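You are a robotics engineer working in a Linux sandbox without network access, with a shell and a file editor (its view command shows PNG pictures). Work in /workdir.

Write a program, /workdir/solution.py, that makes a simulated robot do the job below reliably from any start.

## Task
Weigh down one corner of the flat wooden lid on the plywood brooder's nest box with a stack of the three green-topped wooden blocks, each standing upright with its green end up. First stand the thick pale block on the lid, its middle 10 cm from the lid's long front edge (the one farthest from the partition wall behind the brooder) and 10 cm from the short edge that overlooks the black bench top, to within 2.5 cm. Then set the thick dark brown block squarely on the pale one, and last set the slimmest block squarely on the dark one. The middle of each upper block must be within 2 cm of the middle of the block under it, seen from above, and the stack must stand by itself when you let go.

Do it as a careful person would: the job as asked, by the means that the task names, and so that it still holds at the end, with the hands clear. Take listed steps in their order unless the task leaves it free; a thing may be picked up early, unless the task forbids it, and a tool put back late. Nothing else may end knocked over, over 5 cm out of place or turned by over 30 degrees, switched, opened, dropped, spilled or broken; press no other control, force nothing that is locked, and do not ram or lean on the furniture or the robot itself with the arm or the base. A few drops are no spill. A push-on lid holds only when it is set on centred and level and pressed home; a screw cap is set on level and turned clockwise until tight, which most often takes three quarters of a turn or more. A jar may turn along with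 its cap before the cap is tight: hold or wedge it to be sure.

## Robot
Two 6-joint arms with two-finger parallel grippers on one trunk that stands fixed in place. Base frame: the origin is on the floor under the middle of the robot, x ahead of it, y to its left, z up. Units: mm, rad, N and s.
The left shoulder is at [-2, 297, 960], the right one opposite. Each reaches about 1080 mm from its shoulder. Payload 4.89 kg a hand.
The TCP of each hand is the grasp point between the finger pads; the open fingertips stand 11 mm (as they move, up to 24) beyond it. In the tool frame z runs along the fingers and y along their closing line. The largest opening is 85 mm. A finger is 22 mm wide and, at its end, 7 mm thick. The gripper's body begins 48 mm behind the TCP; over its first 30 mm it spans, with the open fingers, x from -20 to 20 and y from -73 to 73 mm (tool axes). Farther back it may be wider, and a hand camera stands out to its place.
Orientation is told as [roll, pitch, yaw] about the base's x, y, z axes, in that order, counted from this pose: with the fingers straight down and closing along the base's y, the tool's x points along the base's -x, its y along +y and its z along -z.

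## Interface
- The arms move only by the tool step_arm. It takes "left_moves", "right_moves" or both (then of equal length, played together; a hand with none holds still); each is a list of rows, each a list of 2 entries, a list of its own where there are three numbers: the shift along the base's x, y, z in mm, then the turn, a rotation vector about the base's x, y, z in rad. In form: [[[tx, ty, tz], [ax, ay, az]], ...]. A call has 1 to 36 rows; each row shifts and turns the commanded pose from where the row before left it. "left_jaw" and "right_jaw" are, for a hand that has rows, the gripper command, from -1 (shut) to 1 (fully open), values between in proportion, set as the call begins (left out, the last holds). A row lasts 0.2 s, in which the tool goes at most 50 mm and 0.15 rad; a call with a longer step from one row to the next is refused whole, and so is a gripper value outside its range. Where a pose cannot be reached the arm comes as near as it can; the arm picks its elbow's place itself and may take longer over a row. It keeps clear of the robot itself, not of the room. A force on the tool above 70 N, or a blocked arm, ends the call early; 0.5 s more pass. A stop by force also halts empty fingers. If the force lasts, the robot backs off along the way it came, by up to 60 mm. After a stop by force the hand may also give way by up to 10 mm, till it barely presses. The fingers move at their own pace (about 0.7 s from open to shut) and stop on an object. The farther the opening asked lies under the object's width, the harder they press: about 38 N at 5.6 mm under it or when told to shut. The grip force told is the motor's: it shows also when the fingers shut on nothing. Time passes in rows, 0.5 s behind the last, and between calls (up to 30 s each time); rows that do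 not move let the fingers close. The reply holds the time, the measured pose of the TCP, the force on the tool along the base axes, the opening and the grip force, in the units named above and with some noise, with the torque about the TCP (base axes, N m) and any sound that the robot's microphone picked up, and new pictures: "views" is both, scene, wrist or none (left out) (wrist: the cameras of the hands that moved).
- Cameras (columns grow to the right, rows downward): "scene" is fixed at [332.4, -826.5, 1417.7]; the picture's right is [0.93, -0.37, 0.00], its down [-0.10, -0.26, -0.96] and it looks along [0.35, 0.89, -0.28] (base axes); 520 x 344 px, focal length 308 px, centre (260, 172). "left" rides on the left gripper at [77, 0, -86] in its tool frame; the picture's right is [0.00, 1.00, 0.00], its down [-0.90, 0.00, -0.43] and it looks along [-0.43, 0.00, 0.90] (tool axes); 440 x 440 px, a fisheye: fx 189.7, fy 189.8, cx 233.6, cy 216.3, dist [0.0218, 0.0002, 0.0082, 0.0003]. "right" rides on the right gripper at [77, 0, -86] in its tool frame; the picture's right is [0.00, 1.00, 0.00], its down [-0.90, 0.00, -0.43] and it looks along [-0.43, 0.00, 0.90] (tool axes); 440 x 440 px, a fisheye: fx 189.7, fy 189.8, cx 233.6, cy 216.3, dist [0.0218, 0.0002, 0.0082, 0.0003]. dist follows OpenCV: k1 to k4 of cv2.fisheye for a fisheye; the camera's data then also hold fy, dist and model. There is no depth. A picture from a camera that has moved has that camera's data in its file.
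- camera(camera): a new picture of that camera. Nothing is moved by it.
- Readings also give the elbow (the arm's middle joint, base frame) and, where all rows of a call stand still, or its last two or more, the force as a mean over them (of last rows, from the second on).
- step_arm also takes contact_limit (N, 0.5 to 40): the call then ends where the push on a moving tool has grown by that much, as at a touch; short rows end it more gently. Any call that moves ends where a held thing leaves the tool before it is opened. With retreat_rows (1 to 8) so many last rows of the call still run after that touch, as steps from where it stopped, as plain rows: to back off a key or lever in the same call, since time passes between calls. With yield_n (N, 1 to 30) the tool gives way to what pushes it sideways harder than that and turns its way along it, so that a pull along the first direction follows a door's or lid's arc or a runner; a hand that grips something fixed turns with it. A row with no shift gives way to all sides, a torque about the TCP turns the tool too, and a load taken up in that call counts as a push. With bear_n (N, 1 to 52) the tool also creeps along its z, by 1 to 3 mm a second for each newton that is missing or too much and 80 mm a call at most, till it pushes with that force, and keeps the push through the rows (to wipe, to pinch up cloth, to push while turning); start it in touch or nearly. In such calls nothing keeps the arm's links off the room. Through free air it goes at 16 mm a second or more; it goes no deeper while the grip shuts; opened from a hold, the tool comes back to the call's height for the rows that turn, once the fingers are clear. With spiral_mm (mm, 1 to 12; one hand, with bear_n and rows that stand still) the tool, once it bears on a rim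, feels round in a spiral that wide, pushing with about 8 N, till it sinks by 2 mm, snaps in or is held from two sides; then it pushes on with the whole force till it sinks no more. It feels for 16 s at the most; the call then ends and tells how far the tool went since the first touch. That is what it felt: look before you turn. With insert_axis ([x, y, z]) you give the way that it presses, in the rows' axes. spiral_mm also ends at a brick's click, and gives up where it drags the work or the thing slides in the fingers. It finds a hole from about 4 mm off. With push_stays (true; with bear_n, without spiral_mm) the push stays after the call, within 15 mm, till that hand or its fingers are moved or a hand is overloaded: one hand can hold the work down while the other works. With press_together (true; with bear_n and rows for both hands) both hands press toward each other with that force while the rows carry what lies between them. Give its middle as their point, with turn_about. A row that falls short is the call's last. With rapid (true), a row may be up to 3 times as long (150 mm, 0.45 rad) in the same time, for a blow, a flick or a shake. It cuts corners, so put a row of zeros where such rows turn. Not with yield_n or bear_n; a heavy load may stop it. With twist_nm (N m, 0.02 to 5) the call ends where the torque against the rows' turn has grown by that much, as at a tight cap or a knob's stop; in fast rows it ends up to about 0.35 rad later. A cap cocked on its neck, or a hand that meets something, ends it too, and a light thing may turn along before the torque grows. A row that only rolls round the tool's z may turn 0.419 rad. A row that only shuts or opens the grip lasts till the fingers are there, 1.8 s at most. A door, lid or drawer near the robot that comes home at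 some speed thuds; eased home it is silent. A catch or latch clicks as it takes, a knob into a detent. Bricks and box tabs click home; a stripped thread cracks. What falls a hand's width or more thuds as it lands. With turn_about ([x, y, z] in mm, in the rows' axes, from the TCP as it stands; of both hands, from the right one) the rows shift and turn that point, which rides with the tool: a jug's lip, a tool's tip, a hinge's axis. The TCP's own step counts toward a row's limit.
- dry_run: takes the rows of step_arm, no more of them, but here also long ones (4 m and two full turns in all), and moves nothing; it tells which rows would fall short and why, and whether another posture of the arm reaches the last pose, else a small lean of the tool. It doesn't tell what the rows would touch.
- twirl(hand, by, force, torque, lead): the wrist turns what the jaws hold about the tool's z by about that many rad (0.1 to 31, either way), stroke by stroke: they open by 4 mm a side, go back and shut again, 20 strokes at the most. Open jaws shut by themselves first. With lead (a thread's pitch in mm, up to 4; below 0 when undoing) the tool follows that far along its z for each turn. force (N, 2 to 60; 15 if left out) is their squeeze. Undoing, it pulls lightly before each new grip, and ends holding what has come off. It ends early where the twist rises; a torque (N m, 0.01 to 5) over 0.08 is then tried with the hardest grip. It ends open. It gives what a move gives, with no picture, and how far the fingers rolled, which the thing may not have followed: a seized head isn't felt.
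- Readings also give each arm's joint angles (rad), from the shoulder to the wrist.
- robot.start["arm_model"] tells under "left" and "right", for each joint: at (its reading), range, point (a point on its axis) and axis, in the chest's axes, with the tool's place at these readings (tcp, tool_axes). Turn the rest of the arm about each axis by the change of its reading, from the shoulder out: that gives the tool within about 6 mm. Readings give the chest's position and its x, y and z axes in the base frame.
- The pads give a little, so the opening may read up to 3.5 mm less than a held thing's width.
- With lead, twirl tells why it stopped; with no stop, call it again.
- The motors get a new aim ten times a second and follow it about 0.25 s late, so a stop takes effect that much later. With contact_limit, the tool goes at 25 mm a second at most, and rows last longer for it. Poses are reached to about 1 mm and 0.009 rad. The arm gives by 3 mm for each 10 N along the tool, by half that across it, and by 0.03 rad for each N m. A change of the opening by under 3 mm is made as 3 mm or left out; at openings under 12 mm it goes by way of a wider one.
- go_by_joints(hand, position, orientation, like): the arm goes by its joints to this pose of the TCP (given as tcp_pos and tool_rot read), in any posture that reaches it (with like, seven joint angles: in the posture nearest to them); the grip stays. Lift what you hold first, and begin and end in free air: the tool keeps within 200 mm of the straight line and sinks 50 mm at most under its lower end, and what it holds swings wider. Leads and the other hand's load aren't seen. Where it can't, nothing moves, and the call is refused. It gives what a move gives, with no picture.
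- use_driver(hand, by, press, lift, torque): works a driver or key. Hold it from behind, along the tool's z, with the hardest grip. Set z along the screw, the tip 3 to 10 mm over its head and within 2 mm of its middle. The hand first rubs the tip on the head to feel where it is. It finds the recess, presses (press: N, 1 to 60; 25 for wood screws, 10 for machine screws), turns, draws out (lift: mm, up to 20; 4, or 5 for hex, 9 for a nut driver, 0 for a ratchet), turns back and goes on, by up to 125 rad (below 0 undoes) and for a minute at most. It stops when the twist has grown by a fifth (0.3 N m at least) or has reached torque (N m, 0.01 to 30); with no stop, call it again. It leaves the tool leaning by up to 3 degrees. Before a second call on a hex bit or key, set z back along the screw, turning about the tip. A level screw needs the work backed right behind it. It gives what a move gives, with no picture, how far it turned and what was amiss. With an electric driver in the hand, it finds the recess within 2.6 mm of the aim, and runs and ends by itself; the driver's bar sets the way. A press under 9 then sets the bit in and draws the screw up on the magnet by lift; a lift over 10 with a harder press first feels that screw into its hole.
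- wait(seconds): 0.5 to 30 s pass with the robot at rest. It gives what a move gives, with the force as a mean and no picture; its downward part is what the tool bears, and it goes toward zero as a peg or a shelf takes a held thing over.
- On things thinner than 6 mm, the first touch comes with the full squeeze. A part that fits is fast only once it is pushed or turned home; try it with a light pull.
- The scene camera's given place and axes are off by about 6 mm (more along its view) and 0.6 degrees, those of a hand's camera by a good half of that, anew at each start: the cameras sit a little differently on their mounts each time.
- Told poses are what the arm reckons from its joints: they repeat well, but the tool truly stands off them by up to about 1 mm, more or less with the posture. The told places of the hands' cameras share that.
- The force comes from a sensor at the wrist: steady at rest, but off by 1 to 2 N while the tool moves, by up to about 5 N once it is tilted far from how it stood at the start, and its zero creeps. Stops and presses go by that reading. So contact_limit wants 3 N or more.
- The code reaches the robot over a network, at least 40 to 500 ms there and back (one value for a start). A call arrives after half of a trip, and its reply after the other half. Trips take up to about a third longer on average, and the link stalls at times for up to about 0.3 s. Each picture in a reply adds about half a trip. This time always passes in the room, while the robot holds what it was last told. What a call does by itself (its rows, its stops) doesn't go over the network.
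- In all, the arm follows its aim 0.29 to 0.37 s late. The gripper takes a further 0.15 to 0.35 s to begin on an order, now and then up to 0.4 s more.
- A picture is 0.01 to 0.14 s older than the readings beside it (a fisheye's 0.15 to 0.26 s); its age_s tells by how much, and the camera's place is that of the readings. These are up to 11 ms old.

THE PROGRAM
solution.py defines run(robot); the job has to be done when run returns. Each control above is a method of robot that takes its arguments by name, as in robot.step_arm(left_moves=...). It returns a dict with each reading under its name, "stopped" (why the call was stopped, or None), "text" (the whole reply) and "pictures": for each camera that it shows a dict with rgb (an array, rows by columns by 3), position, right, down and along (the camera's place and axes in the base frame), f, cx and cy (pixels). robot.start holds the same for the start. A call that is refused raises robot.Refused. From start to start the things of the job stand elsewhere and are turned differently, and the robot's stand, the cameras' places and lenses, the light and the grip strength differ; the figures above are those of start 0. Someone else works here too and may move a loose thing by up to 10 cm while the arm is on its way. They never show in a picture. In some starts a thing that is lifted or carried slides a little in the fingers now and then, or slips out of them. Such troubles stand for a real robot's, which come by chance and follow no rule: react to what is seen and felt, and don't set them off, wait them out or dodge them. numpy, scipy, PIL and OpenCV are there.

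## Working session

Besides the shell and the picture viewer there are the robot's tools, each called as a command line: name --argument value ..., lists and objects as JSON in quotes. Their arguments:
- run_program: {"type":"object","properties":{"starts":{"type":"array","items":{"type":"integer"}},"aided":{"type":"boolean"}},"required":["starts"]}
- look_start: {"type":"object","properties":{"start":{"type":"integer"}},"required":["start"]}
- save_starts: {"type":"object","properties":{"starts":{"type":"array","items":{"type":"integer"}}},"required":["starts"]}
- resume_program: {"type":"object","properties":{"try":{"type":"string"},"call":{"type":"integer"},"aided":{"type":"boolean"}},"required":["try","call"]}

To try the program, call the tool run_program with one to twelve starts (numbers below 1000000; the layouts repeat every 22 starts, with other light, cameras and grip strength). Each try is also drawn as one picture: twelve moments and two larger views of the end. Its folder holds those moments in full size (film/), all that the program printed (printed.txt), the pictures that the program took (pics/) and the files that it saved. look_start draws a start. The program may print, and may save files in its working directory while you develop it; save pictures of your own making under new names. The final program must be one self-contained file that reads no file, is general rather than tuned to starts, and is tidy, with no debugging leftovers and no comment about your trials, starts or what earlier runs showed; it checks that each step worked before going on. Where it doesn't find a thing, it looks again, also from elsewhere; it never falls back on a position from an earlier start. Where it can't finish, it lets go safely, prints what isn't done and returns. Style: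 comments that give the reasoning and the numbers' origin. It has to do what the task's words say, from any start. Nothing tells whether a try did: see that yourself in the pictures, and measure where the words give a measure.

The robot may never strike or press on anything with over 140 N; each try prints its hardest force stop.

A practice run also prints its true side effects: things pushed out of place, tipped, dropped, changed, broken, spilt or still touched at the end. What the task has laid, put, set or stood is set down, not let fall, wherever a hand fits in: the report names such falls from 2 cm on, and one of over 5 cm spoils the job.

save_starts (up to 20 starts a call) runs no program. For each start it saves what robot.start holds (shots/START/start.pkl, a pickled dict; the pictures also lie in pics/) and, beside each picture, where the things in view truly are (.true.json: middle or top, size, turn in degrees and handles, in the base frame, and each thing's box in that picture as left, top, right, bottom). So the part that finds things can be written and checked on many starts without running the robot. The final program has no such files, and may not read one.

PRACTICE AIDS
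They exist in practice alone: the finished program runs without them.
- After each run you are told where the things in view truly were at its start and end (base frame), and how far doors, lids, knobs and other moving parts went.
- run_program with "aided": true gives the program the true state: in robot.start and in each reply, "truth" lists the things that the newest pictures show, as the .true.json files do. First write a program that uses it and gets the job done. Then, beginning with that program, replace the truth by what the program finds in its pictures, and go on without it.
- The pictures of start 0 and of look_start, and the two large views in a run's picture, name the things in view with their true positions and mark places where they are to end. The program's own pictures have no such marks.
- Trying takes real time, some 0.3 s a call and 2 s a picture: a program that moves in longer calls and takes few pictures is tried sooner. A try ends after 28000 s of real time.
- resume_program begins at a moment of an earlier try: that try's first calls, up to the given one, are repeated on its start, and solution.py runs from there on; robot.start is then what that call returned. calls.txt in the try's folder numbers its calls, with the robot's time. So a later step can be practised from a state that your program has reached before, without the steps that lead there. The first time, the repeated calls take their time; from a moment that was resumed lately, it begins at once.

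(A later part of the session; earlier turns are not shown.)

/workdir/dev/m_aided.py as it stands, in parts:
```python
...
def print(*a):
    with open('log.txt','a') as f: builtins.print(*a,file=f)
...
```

```bash
cd /workdir && ls dev runs | head -150; cat dev/m_motion.py dev/m_aided.py; cat dev/lib.py dev/data.py
```

```text
dev:
common.py
data.py
explore_lib.py
lib.py
m_aided.py
m_motion.py
mkoff.py
mont.py
o.txt
o1.py
o2.py
off.pkl
p1.py
p2.py
reach.py
slides.py
t1.py
t10.py
t2.py
t3.py
t4.py
t5.py
t6.py
t7.py
t8.py
t9.py
t_plan.py
t_plan2.py

runs:
003_start19
004_start0
004_start1
004_start10
004_start11
004_start2
004_start3
004_start4
004_start5
004_start6
004_start7
004_start8
004_start9
005_start12
005_start13
005_start14
005_start15
005_start16
005_start17
005_start18
005_start19
005_start20
005_start21
005_start22
005_start23
006_start1
006_start14
006_start16
006_start18
006_start20
006_start22
006_start6
007_start1
007_start12
007_start14
007_start16
007_start18
007_start20
007_start22
007_start6
007_start8
from dataclasses import dataclass, replace
import cv2
import numpy as np
from scipy.spatial.transform import Rotation

UP = np.array([0.0, 0.0, 1.0])
TOOL_DOWN = np.diag([-1.0, 1.0, -1.0])

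def unit(v):
    return v / np.linalg.norm(v, axis=-1, keepdims=True)

def heading(yaw):
    return np.array([np.cos(yaw), np.sin(yaw), 0.0])

def upright_axes(yaw):
    return np.column_stack([heading(yaw), heading(yaw + np.pi / 2), UP])

def tool_axes(ahead, tilt, up=UP):
    z = np.sin(np.radians(tilt)) * ahead - np.cos(np.radians(tilt)) * up
    y = np.cross(up, ahead)
    return np.column_stack([np.cross(y, z), y, z])

@dataclass
class Pose:
    pos: np.ndarray
    axes: np.ndarray
    def at(self, *local):
        return self.pos + self.axes @ np.array(local, float)
    def to_base(self, points):
        return self.pos + points @ self.axes.T
    def to_local(self, points):
        return (points - self.pos) @ self.axes
    def shifted(self, by):
        return Pose(self.pos + by, self.axes)
    def __matmul__(self, other):
        return Pose(self.to_base(other.pos), self.axes @ other.axes)
    def inverse(self):
        return Pose(-self.axes.T @ self.pos, self.axes.T)

def turn_between(a, b):
    return Rotation.from_matrix(b.axes @ a.axes.T).as_rotvec()

@dataclass
class Block:
    pose: Pose
    width: float
    length: float
    def box(self):
        h = self.width / 2
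        return self.pose, (-h, -h, -self.length), (h, h, 0)

UPPER_ARM, FOREARM, SIDE_STEP, WRIST_LINK, HAND = 425.0, 392.0, 134.0, 100.0, 242.0

def hand_spheres():
    s = [(0, 0, -108, 44), (0, 0, -140, 42), (0, 0, -175, 42), (0, 0, -210, 44), (0, 0, -252, 50),
         (83, 0, -98, 22), (58, 0, -98, 12), (-60, 0, -100, 27)]
    for y in (-1, 1):
        s += [(0, 20 * y, -72, 24), (0, 45 * y, -85, 20)]
        for x in (-1, 1):
            s += [(6 * x, 47.5 * y, 6, 5), (6 * x, 48 * y, -5, 5.5), (5 * x, 50 * y, -17, 7.5),
                  (9 * x, 54 * y, -33, 11), (8 * x, 61 * y, -48, 12), (8 * x, 61 * y, -68, 12)]
    return np.array(s, float)
HAND_SPHERES = hand_spheres()

def arm_shape(side, pos, axes):
    sign = 1 if side == "left" else -1
    shoulder = np.array([60.0, 420.0 * sign, 960.0])
    z = axes[:, :, 2]
    centre = pos - HAND * z
    d = centre - shoulder
    out = np.hypot(d[:, 0], d[:, 1])
    swing = np.arctan2(d[:, 1], d[:, 0]) + sign * np.arcsin(np.minimum(SIDE_STEP / out, 1))
    ahead = np.column_stack([np.cos(swing), np.sin(swing), 0 * swing])
    left = np.cross(UP, ahead)
    link = unit(np.cross(z, left))
    wrist2 = centre - WRIST_LINK * link
    wrist1 = wrist2 + sign * SIDE_STEP * left
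    r, h = np.sum((wrist1 - shoulder) * ahead, 1), wrist1[:, 2] - shoulder[2]
    bend = np.arccos(np.clip((r * r + h * h - UPPER_ARM ** 2 - FOREARM ** 2) / (2 * UPPER_ARM * FOREARM), -1, 1))
    lean = np.arctan2(r, h) - np.arctan2(FOREARM * np.sin(bend), UPPER_ARM + FOREARM * np.cos(bend))
    elbow = shoulder + UPPER_ARM * (np.sin(lean)[:, None] * ahead + np.cos(lean)[:, None] * UP)
    pitch = np.arctan2(link[:, 2], np.sum(link * ahead, 1)) + lean + bend
    roll = np.arccos(np.clip(-np.sum(link * axes[:, :, 0], 1), -1, 1))
    ok = ((out > 1.3 * SIDE_STEP) & (bend > 0.15) & (bend < 2.7) & (np.abs(lean) < 1.55)
          & (pitch > -1.05) & (pitch < 4.65) & (np.abs(np.sum(z * left, 1)) < 0.96) & (roll < 2.95))
    links = [(centre + 12 * link, wrist2 - 12 * link, 5, 45),
             (wrist2, wrist1 + sign * 8 * left, 5, 45),
             (wrist1, elbow, 10, 46),
             (elbow, elbow - sign * 150 * left, 3, 66),
             (elbow - sign * 138 * left, shoulder - sign * 138 * left, 8, 60)]
    points = [pos[:, None] + np.einsum("nij,kj->nki", axes, HAND_SPHERES[:, :3])]
    radii = [HAND_SPHERES[:, 3]]
    for a, b, count, radius in links:
        points.append(np.linspace(a, b, count, axis=1))
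        radii.append(np.full(count, radius))
    return ok, np.concatenate(points, 1), np.concatenate(radii)

def box_distance(box, points):
    pose, low, high = box
    local = pose.to_local(points)
    over = np.maximum(np.array(low) - local, local - np.array(high))
    return np.linalg.norm(np.maximum(over, 0), axis=-1) + np.minimum(over.max(-1), 0)

def sweep(path):
    pos, axes = [path[0].pos[None]], [path[0].axes[None]]
    for a, b in zip(path, path[1:]):
        turn = turn_between(a, b)
        count = int(max(np.linalg.norm(b.pos - a.pos) / 12, np.linalg.norm(turn) / 0.05)) + 1
        share = np.arange(1, count + 1)[:, None] / count
        pos.append(a.pos + share * (b.pos - a.pos))
        axes.append(Rotation.from_rotvec(share * turn).as_matrix() @ a.axes)
    return np.concatenate(pos), np.concatenate(axes)

BENCH_DROP = 320.0
FURNITURE = [((-495, -17, -400), (17, 850, 0)),
             ((-305, 175, 0), (-125, 215, 27)),
             ((17, 370, -400), (545, 850, 5)),
             ((80, 380, 0), (430, 420, 185)),
             ((-500, -190, -1000), (560, 850, -BENCH_DROP))]

def clearance(side, path, boxes):
    ok, points, radii = arm_shape(side, *sweep(path))
    if not ok.all():
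        return -np.inf
    return min((box_distance(b, points) - radii).min() for b in boxes)

def grasp_on(block, face, tilt):
    ahead = heading(face * np.pi / 2)
    s, c = np.sin(np.radians(tilt)), np.cos(np.radians(tilt))
    below = np.interp(tilt, [0, 30, 50, 70, 80], [23, 17, 18, 24, 24])
    inside = min((23 - below * c) / max(s, 1e-6), block.width / 2) if tilt > 0 else block.width / 2
    return Pose((inside - block.width / 2) * ahead - below * UP, tool_axes(ahead, tilt))

import pickle,builtins
def print(*a):
    with open('log.txt','a') as f: builtins.print(*a,file=f)
NAMES=['ash turning blank','walnut turning blank','beech turning blank']
class Bot:
    def __init__(s,robot):
        s.r=robot;s.last=robot.start;s.T={};s.log=[];s.note(robot.start)
    def note(s,rep):
        if 'left_tcp_pos' in rep: s.last=rep
        for t in rep.get('truth') or []: s.T[t['name']]=t
        return rep
    def pose(s,h):
        return Pose(np.array(s.last[h+'_tcp_pos']),Rotation.from_euler('xyz',s.last[h+'_tool_rot']).as_matrix()@TOOL_DOWN)
    def move(s,h,P,step=40,jaw=None,tag='',**k):
        P0=s.pose(h);rv=turn_between(P0,P);d=P.pos-P0.pos
        n=int(max(1,np.ceil(np.linalg.norm(d)/step),np.ceil(np.linalg.norm(rv)/.12)))
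        w=np.ones(n)
        if tag=='carry':
            n=min(36,n+4);w=np.minimum(np.minimum(np.arange(1,n+1),np.arange(n,0,-1)),5.)
        w=w/w.sum()
        k[h+'_moves']=[[(d*x).tolist(),(rv*x).tolist()] for x in w]
        if jaw is not None:k[h+'_jaw']=jaw
        rep=s.note(s.r.step_arm(**k))
        extra={k:v for k,v in rep.items() if k not in s.r.start and 'joints allow' not in k}
        print(tag,h,'t',rep['t'],'err',np.round(s.pose(h).pos-P.pos,1),rep['stopped'],'F',rep[h+'_wrist_force'],'open',rep[h+'_opening'],rep[h+'_grasp_force'],extra)
        return rep
    def pic(s,c,tag):
        rep=s.note(s.r.camera(camera=c))
        s.log.append(dict(tag=tag,cam=c,pic=dict(rep['pictures'][c]),truth=dict(s.T),tool=(s.pose(c).pos,s.pose(c).axes),opening=s.last[c+'_opening']))
    def block(s,name):
        t=s.T[name];p=np.array(t['centre']);p[2]=t['foot_top_z'][1]
        return Block(Pose(p,upright_axes(np.radians(t['yaw']))),t['size'][0],t['size'][2])
    def rel(s,name,tag):
        t=s.T[name];print('   REL',tag,name[:3],np.round((np.array(t['centre'])-s.pose('left').pos)@s.lid.axes),'loc',np.round(s.lid.to_local(np.array(t['centre']))),t['yaw'],t['tilt'])
def job(b):
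    l=b.T['nest box lid'];d=np.array(b.T[NAMES[2]]['centre'])-np.array(l['centre'])
    yaw=np.arctan2(d[1],d[0])+np.arctan2(19.5,627);ax=upright_axes(yaw);u,v=ax[:,0],ax[:,1]
    c=np.array(l['centre'])+237.5*u-198.5*v;c[2]=l['foot_top_z'][0]+13
    lid=b.lid=Pose(c,ax);F=[(lid,x,y) for x,y in FURNITURE]
    b.move('right',Pose(np.array([470,-220,1490.]),tool_axes(heading(.5),30)));b.pic('right','s1')
    b.move('left',Pose(np.array([520,220,1490.]),tool_axes(heading(-.3),30)));b.pic('left','s1')
    b.move('left',Pose(lid.at(-60,-20,150),tool_axes(v,20)));b.pic('left','s2')
    b.move('right',Pose(lid.at(560,200,120),tool_axes(-u,15)));b.pic('right','s3')
    b.move('left',Pose(lid.at(220,20,80),tool_axes(v,25)));b.pic('left','s3');b.rel(NAMES[0],'s3')
    base=lid.at(-100,100,0)
    todo=list(zip(NAMES,(60,60,62)))
    for _ in range(7):
        if not todo:break
        name,tilt=todo[0];lost=False
        for tag,back,up in(('far',60,190),('near',10,125)):
            B=b.block(name);g=B.pose@grasp_on(B,1,tilt)
            b.move('left',g.shifted(-back*v+up*UP));b.pic('left',tag+':'+name[:3]);b.rel(name,tag)
        B=b.block(name);G=grasp_on(B,1,tilt);g=B.pose@G
        cl=clearance('left',[g.shifted(115*UP),g],F+[b.block(n).box() for n in NAMES if n!=name]);print('clear',cl)
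        if cl<0: return
        b.move('left',g.shifted(60*UP));b.move('left',g,step=15)
        b.move('left',g,jaw=-1,tag='close');b.pic('left','held0:'+name[:3]);b.rel(name,'held0')
        put=Pose(base+B.length*UP,ax)@G
        lift=g.shifted(UP*(c[2]+B.length+25-g.pos[2]))
        over=Pose(put.pos+130*u+25*UP,put.axes)
        for k,P in enumerate((g.shifted(40*UP),lift,over,put.shifted(20*UP))):
            r=b.move('left',P,step=14,tag='carry');b.pic('left','held%d:'%(k+1)+name[:3]);b.rel(name,'held%d'%(k+1))
            if r['stopped'] or r['left_opening']<40:
                print(r['text']);b.r.wait(seconds=1);b.pic('right','lost');b.pic('left','lost');b.rel(name,'LOST');lost=True;break
        if lost:
            if b.T[name]['tilt']>10:return
            b.move('left',b.pose('left').shifted(50*UP),jaw=1);continue
        todo.pop(0)
        b.move('left',put.shifted(-8*UP),step=1.5,contact_limit=5,tag='down');b.pic('left','down:'+name[:3]);b.rel(name,'down')
        P=b.pose('left');b.move('left',P,jaw=1)
        b.move('left',P.shifted(-60*v+15*UP),step=20)
        b.move('left',P.shifted(-(210 if name[0]=='b' else 100)*v+150*UP));b.pic('left','after:'+name[:3]);b.rel(name,'after')
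        base=b.block(name).pose.pos
        b.move('left',Pose(lid.at(220,-60,250),tool_axes(v,60)))
    b.move('right',Pose(lid.at(330,160,440),tool_axes(-u,70)));b.pic('right','end')
    for t in (55,65):
        b.move('left',Pose(lid.at(300,280,-245),tool_axes(v,t)))
        b.move('left',Pose(lid.at(300,280,-305),tool_axes(v,t)),step=2,contact_limit=4);print('TOUCH',t,lid.to_local(b.pose('left').pos)[2]+320)
    b.move('left',Pose(lid.at(300,280,-200),tool_axes(v,t)))
def run(robot):
    b=Bot(robot)
    try: job(b)
    finally: pickle.dump(b.log,open('log.pkl','wb'))

def grasp_on(block, face, tilt):
    ahead = heading(face * np.pi / 2)
    return Pose((12 - block.width / 2) * ahead - 47 * UP, tool_axes(ahead, tilt))
import glob,sys,types
src=''.join(open(f).read() for f in sorted(glob.glob('/workdir/src/[a-y]_*.py')))
exec(compile(src,'all','exec'))
from data import *
from common import frame
np.set_printoptions(precision=1,suppress=True,linewidth=220,floatmode='fixed',sign=' ')
NAMES=['ash turning blank','walnut turning blank','beech turning blank']
def true_lid(T):
    c,u,v=frame(T);c[2]-=3;return Pose(c,np.column_stack([u,v,UP]))
SIZES=dict(zip(NAMES,((72,103),(70,108),(54,101))))
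def true_block(t):
    p=np.array(t['centre']);p[2]=t['foot_top_z'][1]
    return Block(Pose(p,upright_axes(np.radians(t['yaw']))),*SIZES[t['name']])
def mkview(e,off=None):
    V=View(e['pic'],Pose(*e['tool']),e['opening'])
    if off is not None:V.remount(off[e['cam']])
    return V
def offsets(L):
    return {c:find_mount_offset([mkview(e) for e in L[:5] if e['cam']==c]) for c in('left','right')}
def draw(V,outline,scale=3,im=None,col=(255,0,255)):
    if im is None: im=cv2.resize((255*(np.clip(V.rgb,0,255)/255)**.6).astype(np.uint8),None,fx=scale,fy=scale,interpolation=cv2.INTER_CUBIC)
    if outline is None: return im
    p,n,seen=edge_pixels(V,outline)
    for a in p[seen]: cv2.circle(im,tuple(np.round((a+.5)*scale-.5).astype(int).tolist()),1 if scale>2 else 0,col,-1)
    return im
import pickle,glob,numpy as np,cv2
def log(run): return pickle.load(open(f'/workdir/runs/{run}/log.pkl','rb'))
RUNS=[f'004_start{i}' for i in range(12)]+[f'005_start{i}' for i in range(12,24)]
RUNS6=[f'006_start{i}' for i in (1,6,14,16,18,20,22)]
RUNS7=[f'007_start{i}' for i in (1,6,8,12,14,16,18,20,22)]
def mont(out,ims,cols,labels=None,scale=1):
    ims=[cv2.resize(i,None,fx=scale,fy=scale,interpolation=cv2.INTER_CUBIC) for i in ims]
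    ims=[np.dstack([i]*3) if i.ndim==2 else i for i in ims]
    H=max(i.shape[0] for i in ims);W=max(i.shape[1] for i in ims)
    rows=-(-len(ims)//cols);M=np.zeros((H*rows,W*cols,3),np.uint8)
    for k,i in enumerate(ims):
        i=np.ascontiguousarray(i[:,:,::-1])
        if labels: cv2.putText(i,str(labels[k]),(4,16),0,.5,(0,255,255),1)
        M[k//cols*H:k//cols*H+i.shape[0],k%cols*W:k%cols*W+i.shape[1]]=i
    cv2.imwrite('/workdir/v/'+out,M)
```

View /workdir/start0/pics/000_scene.png

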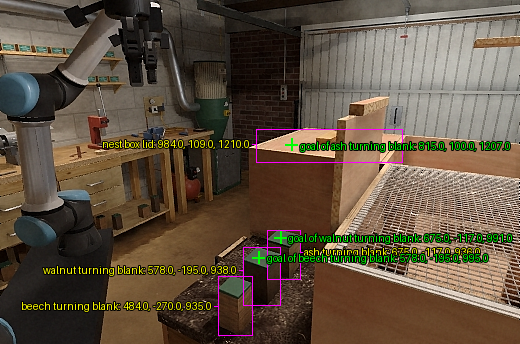

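```bash
cd /workdir && ls runs/007_start1 runs/007_start1/film; cat runs/007_start1/log.txt | cut -c1-200 | head -70; cat dev/t10.py dev/t9.py dev/t5.py; cat dev/common.py
```

```text
runs/007_start1:
calls.txt
film
film.png
log.pkl
log.txt
pics
printed.txt
solution.py

runs/007_start1/film:
00_0s.png
01_12s.png
02_31s.png
03_45s.png
04_58s.png
05_71s.png
06_89s.png
07_100s.png
08_117s.png
09_134s.png
10_158s.png
11_179s.png
 right t 1.9 err [-0.1 -1.   0.4] None F [0.0, -0.4, 0.8] open 85.2 0.0 {}
 left t 4.5 err [0.2 0.  0.6] None F [0.9, -0.6, 0.4] open 85.2 0.0 {}
 left t 7.4 err [ 0.1  0.2 -0.4] None F [0.5, -0.4, 0.2] open 85.2 0.0 {}
 right t 9.5 err [-0.1  0.2 -0.2] None F [0.2, -0.4, 0.7] open 85.2 0.1 {}
 left t 12.3 err [-0.2 -0.1  0. ] None F [0.2, -0.1, 0.2] open 85.2 0.1 {}
   REL s3 ash [ -75.  160. -347.] loc [ 145.  180. -267.] -128.0 0
 left t 14.7 err [ 0.9 -0.4 -0.9] None F [2.1, -1.7, 1.0] open 85.2 0.0 {}
   REL far ash [   0.   83. -193.] loc [ 145.  180. -267.] -128.0 0
 left t 16.5 err [-0.8 -0.1  0.9] None F [1.9, -2.0, 1.5] open 85.2 0.1 {}
   REL near ash [  -1.   35. -130.] loc [ 145.  180. -267.] -128.0 0
clear 12.119891485891571
 left t 18.1 err [-0.4 -0.2 -0.3] None F [2.0, -1.5, 1.5] open 85.2 0.0 {}
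 left t 19.7 err [ 0.8 -0.3  0.4] None F [2.0, -1.7, 1.4] open 85.2 0.0 {}
close left t 21.6 err [0.  0.1 0.2] None F [1.3, -0.9, 1.3] open 71.6 31.6 {}
   REL held0 ash [ 0. 24. -4.] loc [ 145.  180. -267.] -128.0 0
carry left t 24.1 err [ 0.2  0.  -0.4] None F [2.3, -2.1, -3.1] open 71.6 31.6 {}
   REL held1 ash [ 0. 24. -5.] loc [ 145.  180. -228.] -128.0 0
carry left t 31.4 err [ 0.2  0.2 -0.4] None F [2.1, -2.1, -3.3] open 71.6 31.7 {}
   REL held2 ash [ 0. 24. -5.] loc [145. 180. 123.] -128.0 0
carry left t 35.5 err [ 0.2 -0.7  0.6] None F [2.0, -2.4, -2.2] open 71.6 31.9 {}
   REL held3 ash [ 0. 24. -5.] loc [ 31. 101.  77.] -129.0 0
carry left t 39.5 err [ 0.   1.  -0.4] None F [1.8, -2.2, -2.8] open 71.6 31.5 {}
   REL held4 ash [ 1. 24. -5.] loc [-100.   99.   71.] -129.0 0
down left t 43.7 err [-0.4 -1.2  8.7] stopped in row 16 (left hand): the force on the tool changed by as much as was asked; the commanded pose now lies on the row's line, as far along as the tool got 
   REL down ash [ 0. 24. -5.] loc [-98. 100.  52.] -129.0 0
 left t 45.4 err [0.1 0.  0.1] None F [2.3, -1.7, 1.2] open 85.2 0.1 {'left_mean force': [2.35, -1.77, 0.59], 'right_mean force': [-0.11, 0.03, 0.56]}
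 left t 47.0 err [0.4 0.3 0. ] None F [2.4, -2.2, 0.6] open 85.2 0.0 {}
 left t 48.6 err [-0.4 -0.1  0.1] None F [2.4, -2.1, 0.7] open 85.2 0.0 {}
   REL after ash [  -1.  125. -155.] loc [-99. 101.  52.] -129.0 0
 left t 51.6 err [ 0.   0.5 -0.3] None F [2.2, -1.8, 1.1] open 85.2 0.0 {}
 left t 54.2 err [-0.6 -1.1  0.3] None F [1.8, -2.1, 1.5] open 85.2 0.1 {}
   REL far wal [  -1.   83. -197.] loc [ 270.  180. -265.] -128.0 0
 left t 56.0 err [0.1 0.3 0. ] None F [2.0, -1.5, 1.1] open 85.2 0.0 {}
   REL near wal [   0.   33. -132.] loc [ 270.  180. -265.] -128.0 0
clear 17.11989148589157
 left t 57.6 err [-0.5 -0.2  0.1] None F [1.9, -1.8, 1.8] open 85.2 0.1 {}
 left t 59.4 err [ 0.  -0.1 -0.3] None F [2.1, -1.9, 1.7] open 85.2 0.0 {}
close left t 61.5 err [ 0.6 -0.4 -0.1] None F [2.8, -2.6, 1.4] open 69.6 32.1 {}
   REL held0 wal [ 0. 22. -7.] loc [ 270.  180. -265.] -128.0 0
carry left t 64.0 err [-0.4  0.4 -0.1] None F [2.5, -1.7, -2.8] open 69.6 31.5 {}
   REL held1 wal [-0. 22. -7.] loc [ 269.  179. -225.] -128.0 0
carry left t 71.2 err [ 0.   0.  -0.3] None F [2.3, -2.0, -2.8] open 69.6 31.6 {}
   REL held2 wal [  0.  23. -11.] loc [270. 180. 122.] -128.0 2
carry left t 77.0 err [ 0.3  1.1 -0.3] None F [2.0, -2.0, -2.2] open 69.6 31.6 {}
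   REL held3 wal [  1.  22. -16.] loc [ 30. 100. 174.] -128.0 5
carry left t 81.0 err [-0.1  0.3  0.2] None F [2.2, -1.9, -2.1] open 69.6 31.5 {}
   REL held4 wal [  0.  22. -15.] loc [-99. 100. 170.] -128.0 5
down left t 83.9 err [ 0.   0.5 18.8] stopped in row 10 (left hand): the force on the tool changed by as much as was asked; the commanded pose now lies on the row's line, as far along as the tool got 
   REL down wal [  0.  22. -15.] loc [-99. 100. 161.] -128.0 5
 left t 85.7 err [0. 0. 0.] None F [2.1, -1.7, 1.3] open 85.2 0.0 {'left_mean force': [2.28, -1.7, 0.81], 'right_mean force': [-0.12, -0.07, 0.66]}
 left t 87.3 err [-0.3 -0.6 -0.4] None F [2.6, -2.0, 1.1] open 85.2 0.0 {}
 left t 88.9 err [ 0.2  0.3 -0.4] None F [2.2, -1.9, 0.9] open 85.2 0.0 {}
   REL after wal [   1.  115. -167.] loc [-99.  93. 158.] -128.0 0
 left t 91.9 err [ 0.3 -0.1 -0.4] None F [2.5, -1.4, 1.4] open 85.2 0.1 {}
 left t 95.0 err [-0.2  0.4  0.9] None F [2.2, -1.6, 1.6] open 85.2 0.1 {}
   REL far bee [   0.   75. -195.] loc [ 390.  179. -269.] -128.0 0
 left t 96.7 err [ 0.4 -0.4 -0.2] None F [2.3, -1.6, 1.2] open 85.2 0.1 {}
   REL near bee [  -0.   24. -129.] loc [ 390.  179. -269.] -128.0 0
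clear 5.723562945726371
 left t 98.5 err [-0.1  0.4 -0.4] None F [2.5, -2.2, 1.5] open 85.2 0.1 {}
 left t 100.1 err [-0.3 -0.2  0.4] None F [2.4, -1.9, 1.8] open 85.2 0.1 {}
close left t 101.9 err [ 0.  -0.2 -0.6] None F [2.4, -2.1, 1.5] open 54.0 31.5 {}
   REL held0 bee [-0. 15. -3.] loc [ 390.  179. -269.] -128.0 0
carry left t 104.5 err [0.1 0.3 0.1] None F [2.6, -2.0, -1.1] open 54.0 31.5 {}
   REL held1 bee [ 0. 15. -3.] loc [ 390.  179. -228.] -128.0 0
carry left t 110.3 err [  0.3  -0.1 -59.5] stopped in row 24 (left hand): the held thing left the tool; the commanded pose is now the measured one F [2.5, -1.8, 0.5] open 9.6 1.4 {'heard': 'thud', 'st
   REL held2 bee [   0.   15. -336.] loc [ 390.  179. -269.] -126.0 0
t: 110.3
left_tcp_pos: [521.5, -28.9, 1270.5]
left_tool_rot: [0.005, -1.087, -0.668]
from lib import *
import time
for r in RUNS[:22]:
    L=log(r);T=L[0]['truth'];lid=true_lid(T);B=[true_block(T[n]) for n in NAMES]
    park=Pose(lid.at(600,200,160),tool_axes(-lid.axes[:,0],15));out=[];t0=time.time()
    for yaw in (0,.35):
      B=[true_block(T[n]) for n in NAMES];z=0
      for i,b in enumerate(B):
        z+=b.length;goal=replace(b,pose=lid@Pose(np.array([*GOAL,z]),upright_axes(yaw)))
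        room=Room('left',lid,[x for x in B if x is not b],park);h1,h2=room.holds(b),room.holds(goal);G=grips(b.width,b.length)
        c=sorted((G[k][0]+h1[k][0]+h2[k][0],k) for k in h1 if k in h2)
        B[i]=goal
        if yaw and i<2: continue
        if not c: out.append('NONE');continue
        k=c[0][1];g=G[k][1];t1=b.turned(h1[k][1]).pose@g;t2=goal.turned(h2[k][1]).pose@g;vp=room.viewpoint(t2)
        up=max([u for u in range(0,100,5) if room.gap(t2.shifted(u*UP))>0])
        out.append('t%d b%d d%d f%d%d gap %d %d up%d vp%s|'%(round(np.degrees(np.arccos(-g.axes[2,2]))),-g.pos[2],g.pos[0]+b.width/2,h1[k][1],h2[k][1],room.gap(t1),room.gap(t2),up,vp and int(apart(vp.pos,t2.pos))))
    print(r[9:].ljust(2),*out,int(Room('right',lid,B,Pose(lid.at(220,20,80),tool_axes(lid.axes[:,1],25))).gap(park)))
print(time.time()-t0,len(G))
from lib import *
OFF=pickle.load(open('off.pkl','rb'));R={};ims=[];lab=[];rng=np.random.default_rng(0)
def locate(views, block, span=24,sz=3):
    grid=np.arange(-span,span+1,3.)
    top=rectangle((0,0,0),(block.width/2,0,0),(0,block.width/2,0),8)
    pose = search_outline(views, top, block.pose, GREENER, x=grid, y=grid, rz=np.radians([-10,-5,0,5,10]))
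    pose,_,q1 = fit_outline(views, top_outline(block), pose, GREENER, (10,10,1,0,0,.2,0),(5,3))
    pose,_,q = fit_outline(views, block_outline(block, 3), pose, ANY_COLOUR, (5,5,3,0,0,.1,0),(5,3,2))
    g=np.linspace(-.36,.36,5)*block.width;pts=pose.to_base(np.array([(x,y,0) for x in g for y in g]));c=views[0].colours(views[0].project(pts))
    return replace(block,pose=pose),np.array([q,q1,np.mean(c[:,1]>.96*c[:,0])])
for r in RUNS+RUNS7:
    L=log(r);TL=true_lid(L[0]['truth'])
    for e in L:
        if e['tag'][:3] not in('aft','far') and e['tag'] not in('held3:wal','held3:bee'):continue
        n=[k for k in NAMES if k[:3]==e['tag'][-3:]][0]
        if e['tag'][0]=='h': n=NAMES[NAMES.index(n)-1]
        V=mkview(e,OFF[r]);B=true_block(e['truth'][n])
        def err(b,q): return np.r_[(b.pose.pos-B.pose.pos)@TL.axes,(np.degrees(turn_between(B.pose,b.pose)[2])+45)%90-45,q*10]
        G=replace(B,pose=B.pose@nudge_pose(np.r_[rng.uniform(-15,15,2),rng.normal()*1.5,0,0,rng.uniform(-.15,.15)]))
        for sz in (3,):
            b,q=locate([V],G,sz=sz)
            R.setdefault(e['tag']+str(sz),[]).append(err(b,q))
            if sz==3 and (np.abs(err(b,q)[:4]).max()>7 or q[0]<.65): print(r,e['tag'],err(b,q));ims.append(draw(V,b.pose.to_base(block_outline(b,3)),2)[60:560,260:780]);lab.append(r+e['tag'])
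        b,q=locate([V],replace(B,pose=B.pose.shifted(TL.axes@((50,40,0) if e['tag'][0]!='h' else (-50,0,0)))));R.setdefault(e['tag']+' neg',[]).append(err(b,q))
for k,v in sorted(R.items()): print(k.ljust(14),len(v),np.mean(v,0),np.std(v,0),np.abs(v).max(0),np.min(v,0)[4:].round(1))
if ims: mont('a.png',ims[:6],3,lab)
from lib import *
import time,sys
OFF=pickle.load(open('off.pkl','rb'))
def find_held(view, block, colour,sx):
    across = view.tool.axes[:, 1]
    ahead = unit(np.cross(across, UP))
    grip = Pose(view.tool.pos, np.column_stack([ahead, across, np.cross(ahead, across)]))
    held = grip.inverse() @ block.pose
    outline = block.pose.to_base(block_outline(replace(block,width=block.width-.7), 2))
    pixels,normals,seen=edge_pixels(view,outline)
    seen&=view.tool.to_local(outline[0])[:,0]>24
    outline = grip.to_local(outline[:,seen])
    wood=np.median(view.colours((pixels+12*normals)[seen]),0)
    unlike=copy.copy(view);unlike.rgb=np.dstack([np.minimum(np.linalg.norm(view.rgb-wood,axis=-1),float(sys.argv[1])).astype(np.float32)]*3)
    grip = search_outline([unlike], outline, grip, -BRIGHTER, z=np.arange(-60, 5, 1.0), ry=np.radians(np.arange(-16, 17, 2)))
    grip,_,q = fit_outline([view], outline, grip, colour, (sx,1,10,.005,.06,.005,0),(3,2))
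    return replace(block,pose=grip@held),q
R={};ims=[];lab=[]
for r in RUNS7+RUNS6+RUNS:
    L=log(r);TL=true_lid(L[0]['truth'])
    for e in L:
        if e['tag'][:4]!='held' or e['opening']<40:continue
        n=[k for k in NAMES if k[:3]==e['tag'][-3:]][0];V=mkview(e,OFF[r]);t=e['truth'][n]
        if e['tag'][4]=='0':
            B=true_block(t);y=V.tool.axes[:,1];B.pose.axes=upright_axes(np.arctan2(y[1],y[0]));rel=V.tool.inverse()@B.pose;rel.pos[1]=0;continue
        P=replace(B,pose=V.tool@rel)
        for cn,c,sx in (('any',None,.3),):
            t0=time.time();b,q=find_held(V,P,c,sx);dt=time.time()-t0
            err=np.r_[(b.middle-t['centre'])@TL.axes,abs(np.degrees(np.arcsin(b.pose.axes[:,2]@TL.axes[:,1])))-t['tilt'],q*10]
            if abs(err[2])<200:R.setdefault(cn+e['tag'][4],[]).append(err)
            if np.abs(err[:3]).max()>4 or abs(err[3])>6.5 or q<.6:
                print(r,e['tag'],cn,err,(t['centre']-P.middle)@TL.axes,t['tilt'])
                ims.append(draw(V,b.pose.to_base(block_outline(b,3)),3)[240:1110,390:1020]);lab.append(r[2:]+e['tag']+cn)
for k,v in sorted(R.items()): print(k.ljust(10),len(v),np.mean(v,0),np.std(v,0),np.abs(v).max(0),np.min(v,0)[-1].round(1))
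print(dt)
if ims: mont('a.png',ims[:12],6,lab,.5)
import pickle,json,glob,numpy as np
def load(i):
    s=pickle.load(open(f'/workdir/shots/{i}/start.pkl','rb'))
    T={}
    for f in glob.glob(f'/workdir/shots/{i}/pics/*.true.json'):
        for t in json.load(open(f))['things']: T[t['name']]=t
    return s,T
def frame(T):
    l=T['nest box lid']
    d=np.array(T['beech turning blank']['centre'])-np.array(l['centre'])
    a=np.arctan2(d[1],d[0])+np.arctan2(19.5,627)
    u=np.array([np.cos(a),np.sin(a),0]);v=np.array([-np.sin(a),np.cos(a),0])
    c=np.array(l['centre'])+237.5*u-198.5*v; c[2]=l['foot_top_z'][0]+16
    return c,u,v
import cv2
Z=np.array([0,0,1.])
def pic(path):
    j=json.load(open(path.replace('.png','.json')));j={k:(np.array(v) if isinstance(v,list) else v) for k,v in j.items()}
    j['rgb']=cv2.imread(path)[:,:,::-1].copy();return j
def proj(p,X):
    d=(X-p['position'])@np.array([p['right'],p['down'],p['along']]).T
    if 'dist' in p:
        r=np.hypot(d[...,0],d[...,1])+1e-9;t=np.arctan2(r,d[...,2]);k=p['dist']
        td=t*(1+k[0]*t**2+k[1]*t**4+k[2]*t**6+k[3]*t**8)
        return np.stack([p['f']*td*d[...,0]/r+p['cx'],p['fy']*td*d[...,1]/r+p['cy']],-1)
    return np.stack([p['f']*d[...,0]/d[...,2]+p['cx'],p['f']*d[...,1]/d[...,2]+p['cy']],-1)
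def ortho(p,o,a,b,ra,rb,res=1.,grid=50,gamma=.6):
    A,B=np.meshgrid(np.arange(*ra,res),np.arange(*rb,res))
    uv=proj(p,o+A[...,None]*a+B[...,None]*b).astype(np.float32)
    im=cv2.remap(p['rgb'][:,:,::-1].copy(),uv[...,0],uv[...,1],cv2.INTER_CUBIC)
    im=(255*(im/255.)**gamma).astype(np.uint8)
    for x in range(-1000,1000,grid):
        i=int((x-ra[0])/res);j=int((x-rb[0])/res)
        if 0<=i<im.shape[1]: im[::4,i]=(255,255,0);cv2.putText(im,str(x),(i,10),0,.35,(0,255,255))
        if 0<=j<im.shape[0]: im[j,::4]=(255,255,0);cv2.putText(im,str(x),(0,j),0,.35,(0,255,255))
    return im
```

```bash
cd /workdir && grep -h -B2 '^down' runs/007_*/log.txt | grep -v REL | sed -e 's/stopped in row \([0-9]*\).*tool got/row \1/' | cut -c1-150 | head -70; grep -h -A25 'held thing left' runs/007_start12/log.txt | cut -c1-330 | head -40; grep -c LOST runs/00[4-7]*/log.txt runs/00[4-5]*/printed.txt | grep -v ':0'
```

```text
carry left t 39.5 err [ 0.   1.  -0.4] None F [1.8, -2.2, -2.8] open 71.6 31.5 {}
down left t 43.7 err [-0.4 -1.2  8.7] row 16"}
--
carry left t 81.0 err [-0.1  0.3  0.2] None F [2.2, -1.9, -2.1] open 69.6 31.5 {}
down left t 83.9 err [ 0.   0.5 18.8] row 10"}
--
carry left t 145.5 err [0.2 0.3 0. ] None F [2.3, -2.5, -1.3] open 54.0 30.8 {}
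down left t 149.8 err [-0.4  0.2  8. ] row 16"}
--
carry left t 38.1 err [-0.4  0.6  0.3] None F [-1.1, -1.4, -5.0] open 71.5 21.0 {}
down left t 41.7 err [-0.5  0.7 13. ] row 14"}
--
carry left t 37.7 err [-0.4  0.5 -0.4] None F [-0.1, -0.6, -3.4] open 71.5 35.6 {}
down left t 41.9 err [ 0.1 -0.3  8.2] row 16"}
--
carry left t 78.0 err [-0.5 -0.2 -0.3] None F [0.1, -0.7, -3.4] open 69.6 35.5 {}
down left t 80.2 err [-0.8  0.5 23.6] row 6"}
--
carry left t 118.4 err [-0.4 -0.2  0.4] None F [0.3, -0.8, -2.2] open 54.0 35.8 {}
down left t 122.3 err [-0.3  0.5 10.4] row 15"}
--
carry left t 44.8 err [0.1 0.8 0.9] None F [-1.2, -2.0, -2.0] open 71.6 31.9 {}
down left t 48.7 err [-0.1  1.  15.9] row 12"}
--
carry left t 90.4 err [ 0.4 -0.   0. ] None F [-0.7, -2.1, -1.4] open 69.5 31.4 {}
down left t 94.8 err [ 0.  -0.  11.6] row 15"}
--
carry left t 138.6 err [-0. -0.  0.] None F [-1.1, -1.9, -0.8] open 54.0 31.7 {}
down left t 141.3 err [-1.   0.2 24.3] row 6"}
--
carry left t 35.6 err [-2.5 -2.   6.3] None F [-3.7, -6.5, 17.0] open 71.5 39.5 {}
down left t 37.2 err [-0.7 -1.2 34.5] row 3"}
--
carry left t 71.7 err [-0.   0.3  0.2] None F [2.1, -2.6, -1.8] open 69.5 39.7 {}
down left t 73.7 err [ 0.9  0.2 24. ] row 7"}
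--
carry left t 110.6 err [-0.6  0.6  0.1] None F [2.0, -2.8, -0.1] open 54.0 39.8 {}
down left t 114.0 err [-1.  -0.1 12.7] row 13"}
--
carry left t 35.6 err [-0.3 -0.6 -0.2] None F [-0.7, -1.7, -1.4] open 71.8 39.6 {}
down left t 39.5 err [-0.1 -0.1  9. ] row 16"}
--
carry left t 73.2 err [ 0.  -0.1 -1.2] None F [-1.6, -2.2, -1.1] open 69.6 39.3 {}
down left t 77.6 err [ 0.3 -0.9  0.1] None F [-0.4, -1.4, -0.8] open 69.6 39.0 {}
--
carry left t 114.9 err [-0.2 -0.6  0. ] None F [-0.4, -0.8, 0.1] open 53.9 39.2 {}
down left t 117.0 err [-1.  -0.7 22.6] row 7"}
--
carry left t 48.0 err [-0.2  0.1 -0.4] None F [-0.2, -0.9, -2.8] open 71.6 23.8 {}
down left t 52.4 err [-0.2 -0.  13.6] row 14"}
--
carry left t 96.4 err [ 0.1  0.  -0.2] None F [-0.2, -1.5, -2.3] open 69.8 23.9 {}
down left t 101.0 err [-0.3  0.3 11.6] row 15"}
--
carry left t 147.7 err [-0.6  0.5 -0.4] None F [-0.2, -1.3, -0.8] open 53.9 23.8 {}
down left t 153.4 err [ 0.3  0.2 -1.2] None F [0.3, -0.8, -0.7] open 53.9 23.7 {}
--
carry left t 39.4 err [-0.9 -0.3  0.5] None F [1.2, -0.6, -3.7] open 71.5 45.0 {}
down left t 42.9 err [-0.9 -0.7 15.6] row 13"}
--
carry left t 80.0 err [ 0.2 -0.3 -0.4] None F [1.2, -0.5, -3.3] open 69.7 43.8 {}
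down left t 83.7 err [-0.3 -0.1 12.2] row 14"}
--
carry left t 123.7 err [ 0.   0.9 -0.3] None F [1.2, -1.0, -2.0] open 54.1 44.7 {}
down left t 126.0 err [-0.5  0.9 23.1] row 7"}
--
carry left t 42.3 err [-0.  -0.1 -0.4] None F [-2.8, -1.8, -1.8] open 71.4 24.0 {}
down left t 46.8 err [0.3 0.1 8.9] row 16"}
--
carry left t 86.8 err [-0.6 -0.7  0. ] None F [-2.4, -1.7, -1.7] open 69.5 24.1 {}
carry left t 63.8 err [   0.7    0.3 -256.4] stopped in row 10 (left hand): the held thing left the tool; the commanded pose is now the measured one F [-0.7, -1.0, -1.4] open 28.8 1.7 {'heard': 'thud', 'stopped in row 10 (left hand)': 'the held thing left the tool; the commanded pose is now the measured one'}
   REL held2 wal [ 113.   44. -161.] loc [ 382.  201. -284.] 137.0 90
t: 63.8
left_tcp_pos: [603.3, -214.6, 1079.6]
left_tool_rot: [0.0, -1.047, -0.833]
left_wrist_force: [-0.7, -1.0, -1.4]
left_wrist_torque: [-0.13, -0.16, 0.15]
left_opening: 28.8
left_grasp_force: 1.7
left_joint angles: [0.658, 0.564, 0.0, 1.559, 3.163, 1.421, -0.087]
left_elbow: [235.0, 276.1, 1319.0]
right_tcp_pos: [418.9, -442.7, 1323.5]
right_tool_rot: [-0.005, -0.263, 0.745]
right_wrist_force: [-0.4, 0.3, -0.1]
right_wrist_torque: [-0.04, -0.08, -0.04]
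right_opening: 85.1
right_grasp_force: 0.0
right_joint angles: [-0.639, -0.365, 0.0, 1.417, 1.107, 1.312, -1.377]
right_elbow: [-57.9, -323.9, 1357.1]
left joints allow a turn about the tool's z of: [2.967, -3.142]
chest position: [0.1, -0.1, 960.1]
chest axes: [[1.0, 0.0, 0.0], [0.0, 1.0, 0.0], [0.0, 0.0, 1.0]]
heard: thud
stopped in row 10 (left hand): the held thing left the tool; the commanded pose is now the measured one
   REL LOST wal [ 113.   44. -161.] loc [ 382.  201. -284.] 137.0 90
runs/005_start14/log.txt:1
runs/005_start16/log.txt:1
runs/005_start18/log.txt:1
runs/005_start20/log.txt:1
runs/005_start22/log.txt:1
runs/006_start14/log.txt:2
runs/006_start16/log.txt:1
runs/006_start20/log.txt:1
runs/007_start1/log.txt:1
runs/007_start12/log.txt:1
runs/007_start8/log.txt:1
runs/004_start1/printed.txt:1
runs/004_start6/printed.txt:1
```

```bash
cd /workdir && python3 - <<'E'
import glob,re
for f in sorted(glob.glob('runs/007_*/log.txt')):
    prev=None;out=[]
    for l in open(f):
        m=re.search(r'F \[([^\]]*)\]',l)
        if not m: continue
        z=float(m.group(1).split(',')[2])
        if l.startswith('down'): out.append(round(z-prev,1))
        prev=z
    print(f,out)
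E
```

```text
runs/007_start1/log.txt [0.8, 1.9, 3.4]
runs/007_start12/log.txt [0.3]
runs/007_start14/log.txt [1.2, 1.3, 2.4]
runs/007_start16/log.txt [1.7, 1.9, 2.2]
runs/007_start18/log.txt [-13.7, 1.9, 2.8]
runs/007_start20/log.txt [1.2, 0.3, 2.3]
runs/007_start22/log.txt [2.6, 1.7, 0.1]
runs/007_start6/log.txt [1.4, 0.5, 2.3]
runs/007_start8/log.txt [0.4, 0.6, 3.0]
```

```bash
cd /workdir && grep -h -B3 -A8 '^down.*None' runs/007_*/log.txt | cut -c1-130
```

```text
   REL held3 wal [ -0.  19. -54.] loc [ 29.  96. 135.] -140.0 4
carry left t 73.2 err [ 0.  -0.1 -1.2] None F [-1.6, -2.2, -1.1] open 69.6 39.3 {}
   REL held4 wal [ -0.  18. -55.] loc [-100.   95.  128.] -140.0 4
down left t 77.6 err [ 0.3 -0.9  0.1] None F [-0.4, -1.4, -0.8] open 69.6 39.0 {}
   REL down wal [  0.  18. -55.] loc [-99.  95. 101.] -140.0 4
 left t 79.0 err [-0.1  0.1  0.1] None F [-1.1, -1.5, 2.0] open 85.0 0.0 {'left_mean force': [-0.71, -1.56, 1.41], 'right_mean for
 left t 80.5 err [-0.4  0.3  0. ] None F [-0.6, -1.6, 1.3] open 84.7 0.0 {}
 left t 82.0 err [ 0.2 -0.  -0.1] None F [-0.9, -1.2, 2.1] open 85.0 0.0 {}
   REL after wal [  -0.  106. -252.] loc [-100.   84.   54.] -140.0 0
 left t 85.4 err [0.6 0.9 0.6] None F [-1.1, -2.1, 2.2] open 84.7 0.1 {}
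 left t 88.2 err [-0.   0.6  0.7] None F [-1.0, -1.0, 2.4] open 85.0 0.1 {}
   REL far bee [   0.   75. -194.] loc [ 390.  179. -269.] -140.0 0
--
   REL held3 bee [ -0.  14. -44.] loc [ 30.  94. 247.] -141.0 0
carry left t 147.7 err [-0.6  0.5 -0.4] None F [-0.2, -1.3, -0.8] open 53.9 23.8 {}
   REL held4 bee [ -1.  15. -44.] loc [-101.   94.  241.] -141.0 0
down left t 153.4 err [ 0.3  0.2 -1.2] None F [0.3, -0.8, -0.7] open 53.9 23.7 {}
   REL down bee [ -0.  14. -44.] loc [-101.   94.  212.] -141.0 0
 left t 156.1 err [0.  0.1 0. ] None F [0.1, -0.8, 1.3] open 85.2 0.0 {'left_mean force': [0.13, -0.82, 0.65], 'right_mean force':
 left t 158.1 err [-0.4 -0.6  0.1] None F [0.3, -1.7, 0.4] open 85.2 0.0 {}
 left t 160.5 err [ 0.   0.5 -0.3] None F [0.1, -0.9, 0.7] open 85.2 0.0 {}
   REL after bee [  25.  254. -252.] loc [-75. 124. 154.] -141.0 0
 left t 164.3 err [-0.2 -0.3  0.2] None F [0.5, -0.5, 1.3] open 85.2 0.1 {}
 right t 167.5 err [ 0.1 -0.3  0.2] None F [1.4, -0.5, -0.7] open 85.2 0.0 {}
 left t 172.5 err [-0.4  0.8  0.5] None F [0.1, -0.1, 1.5] open 85.2 0.1 {}
```

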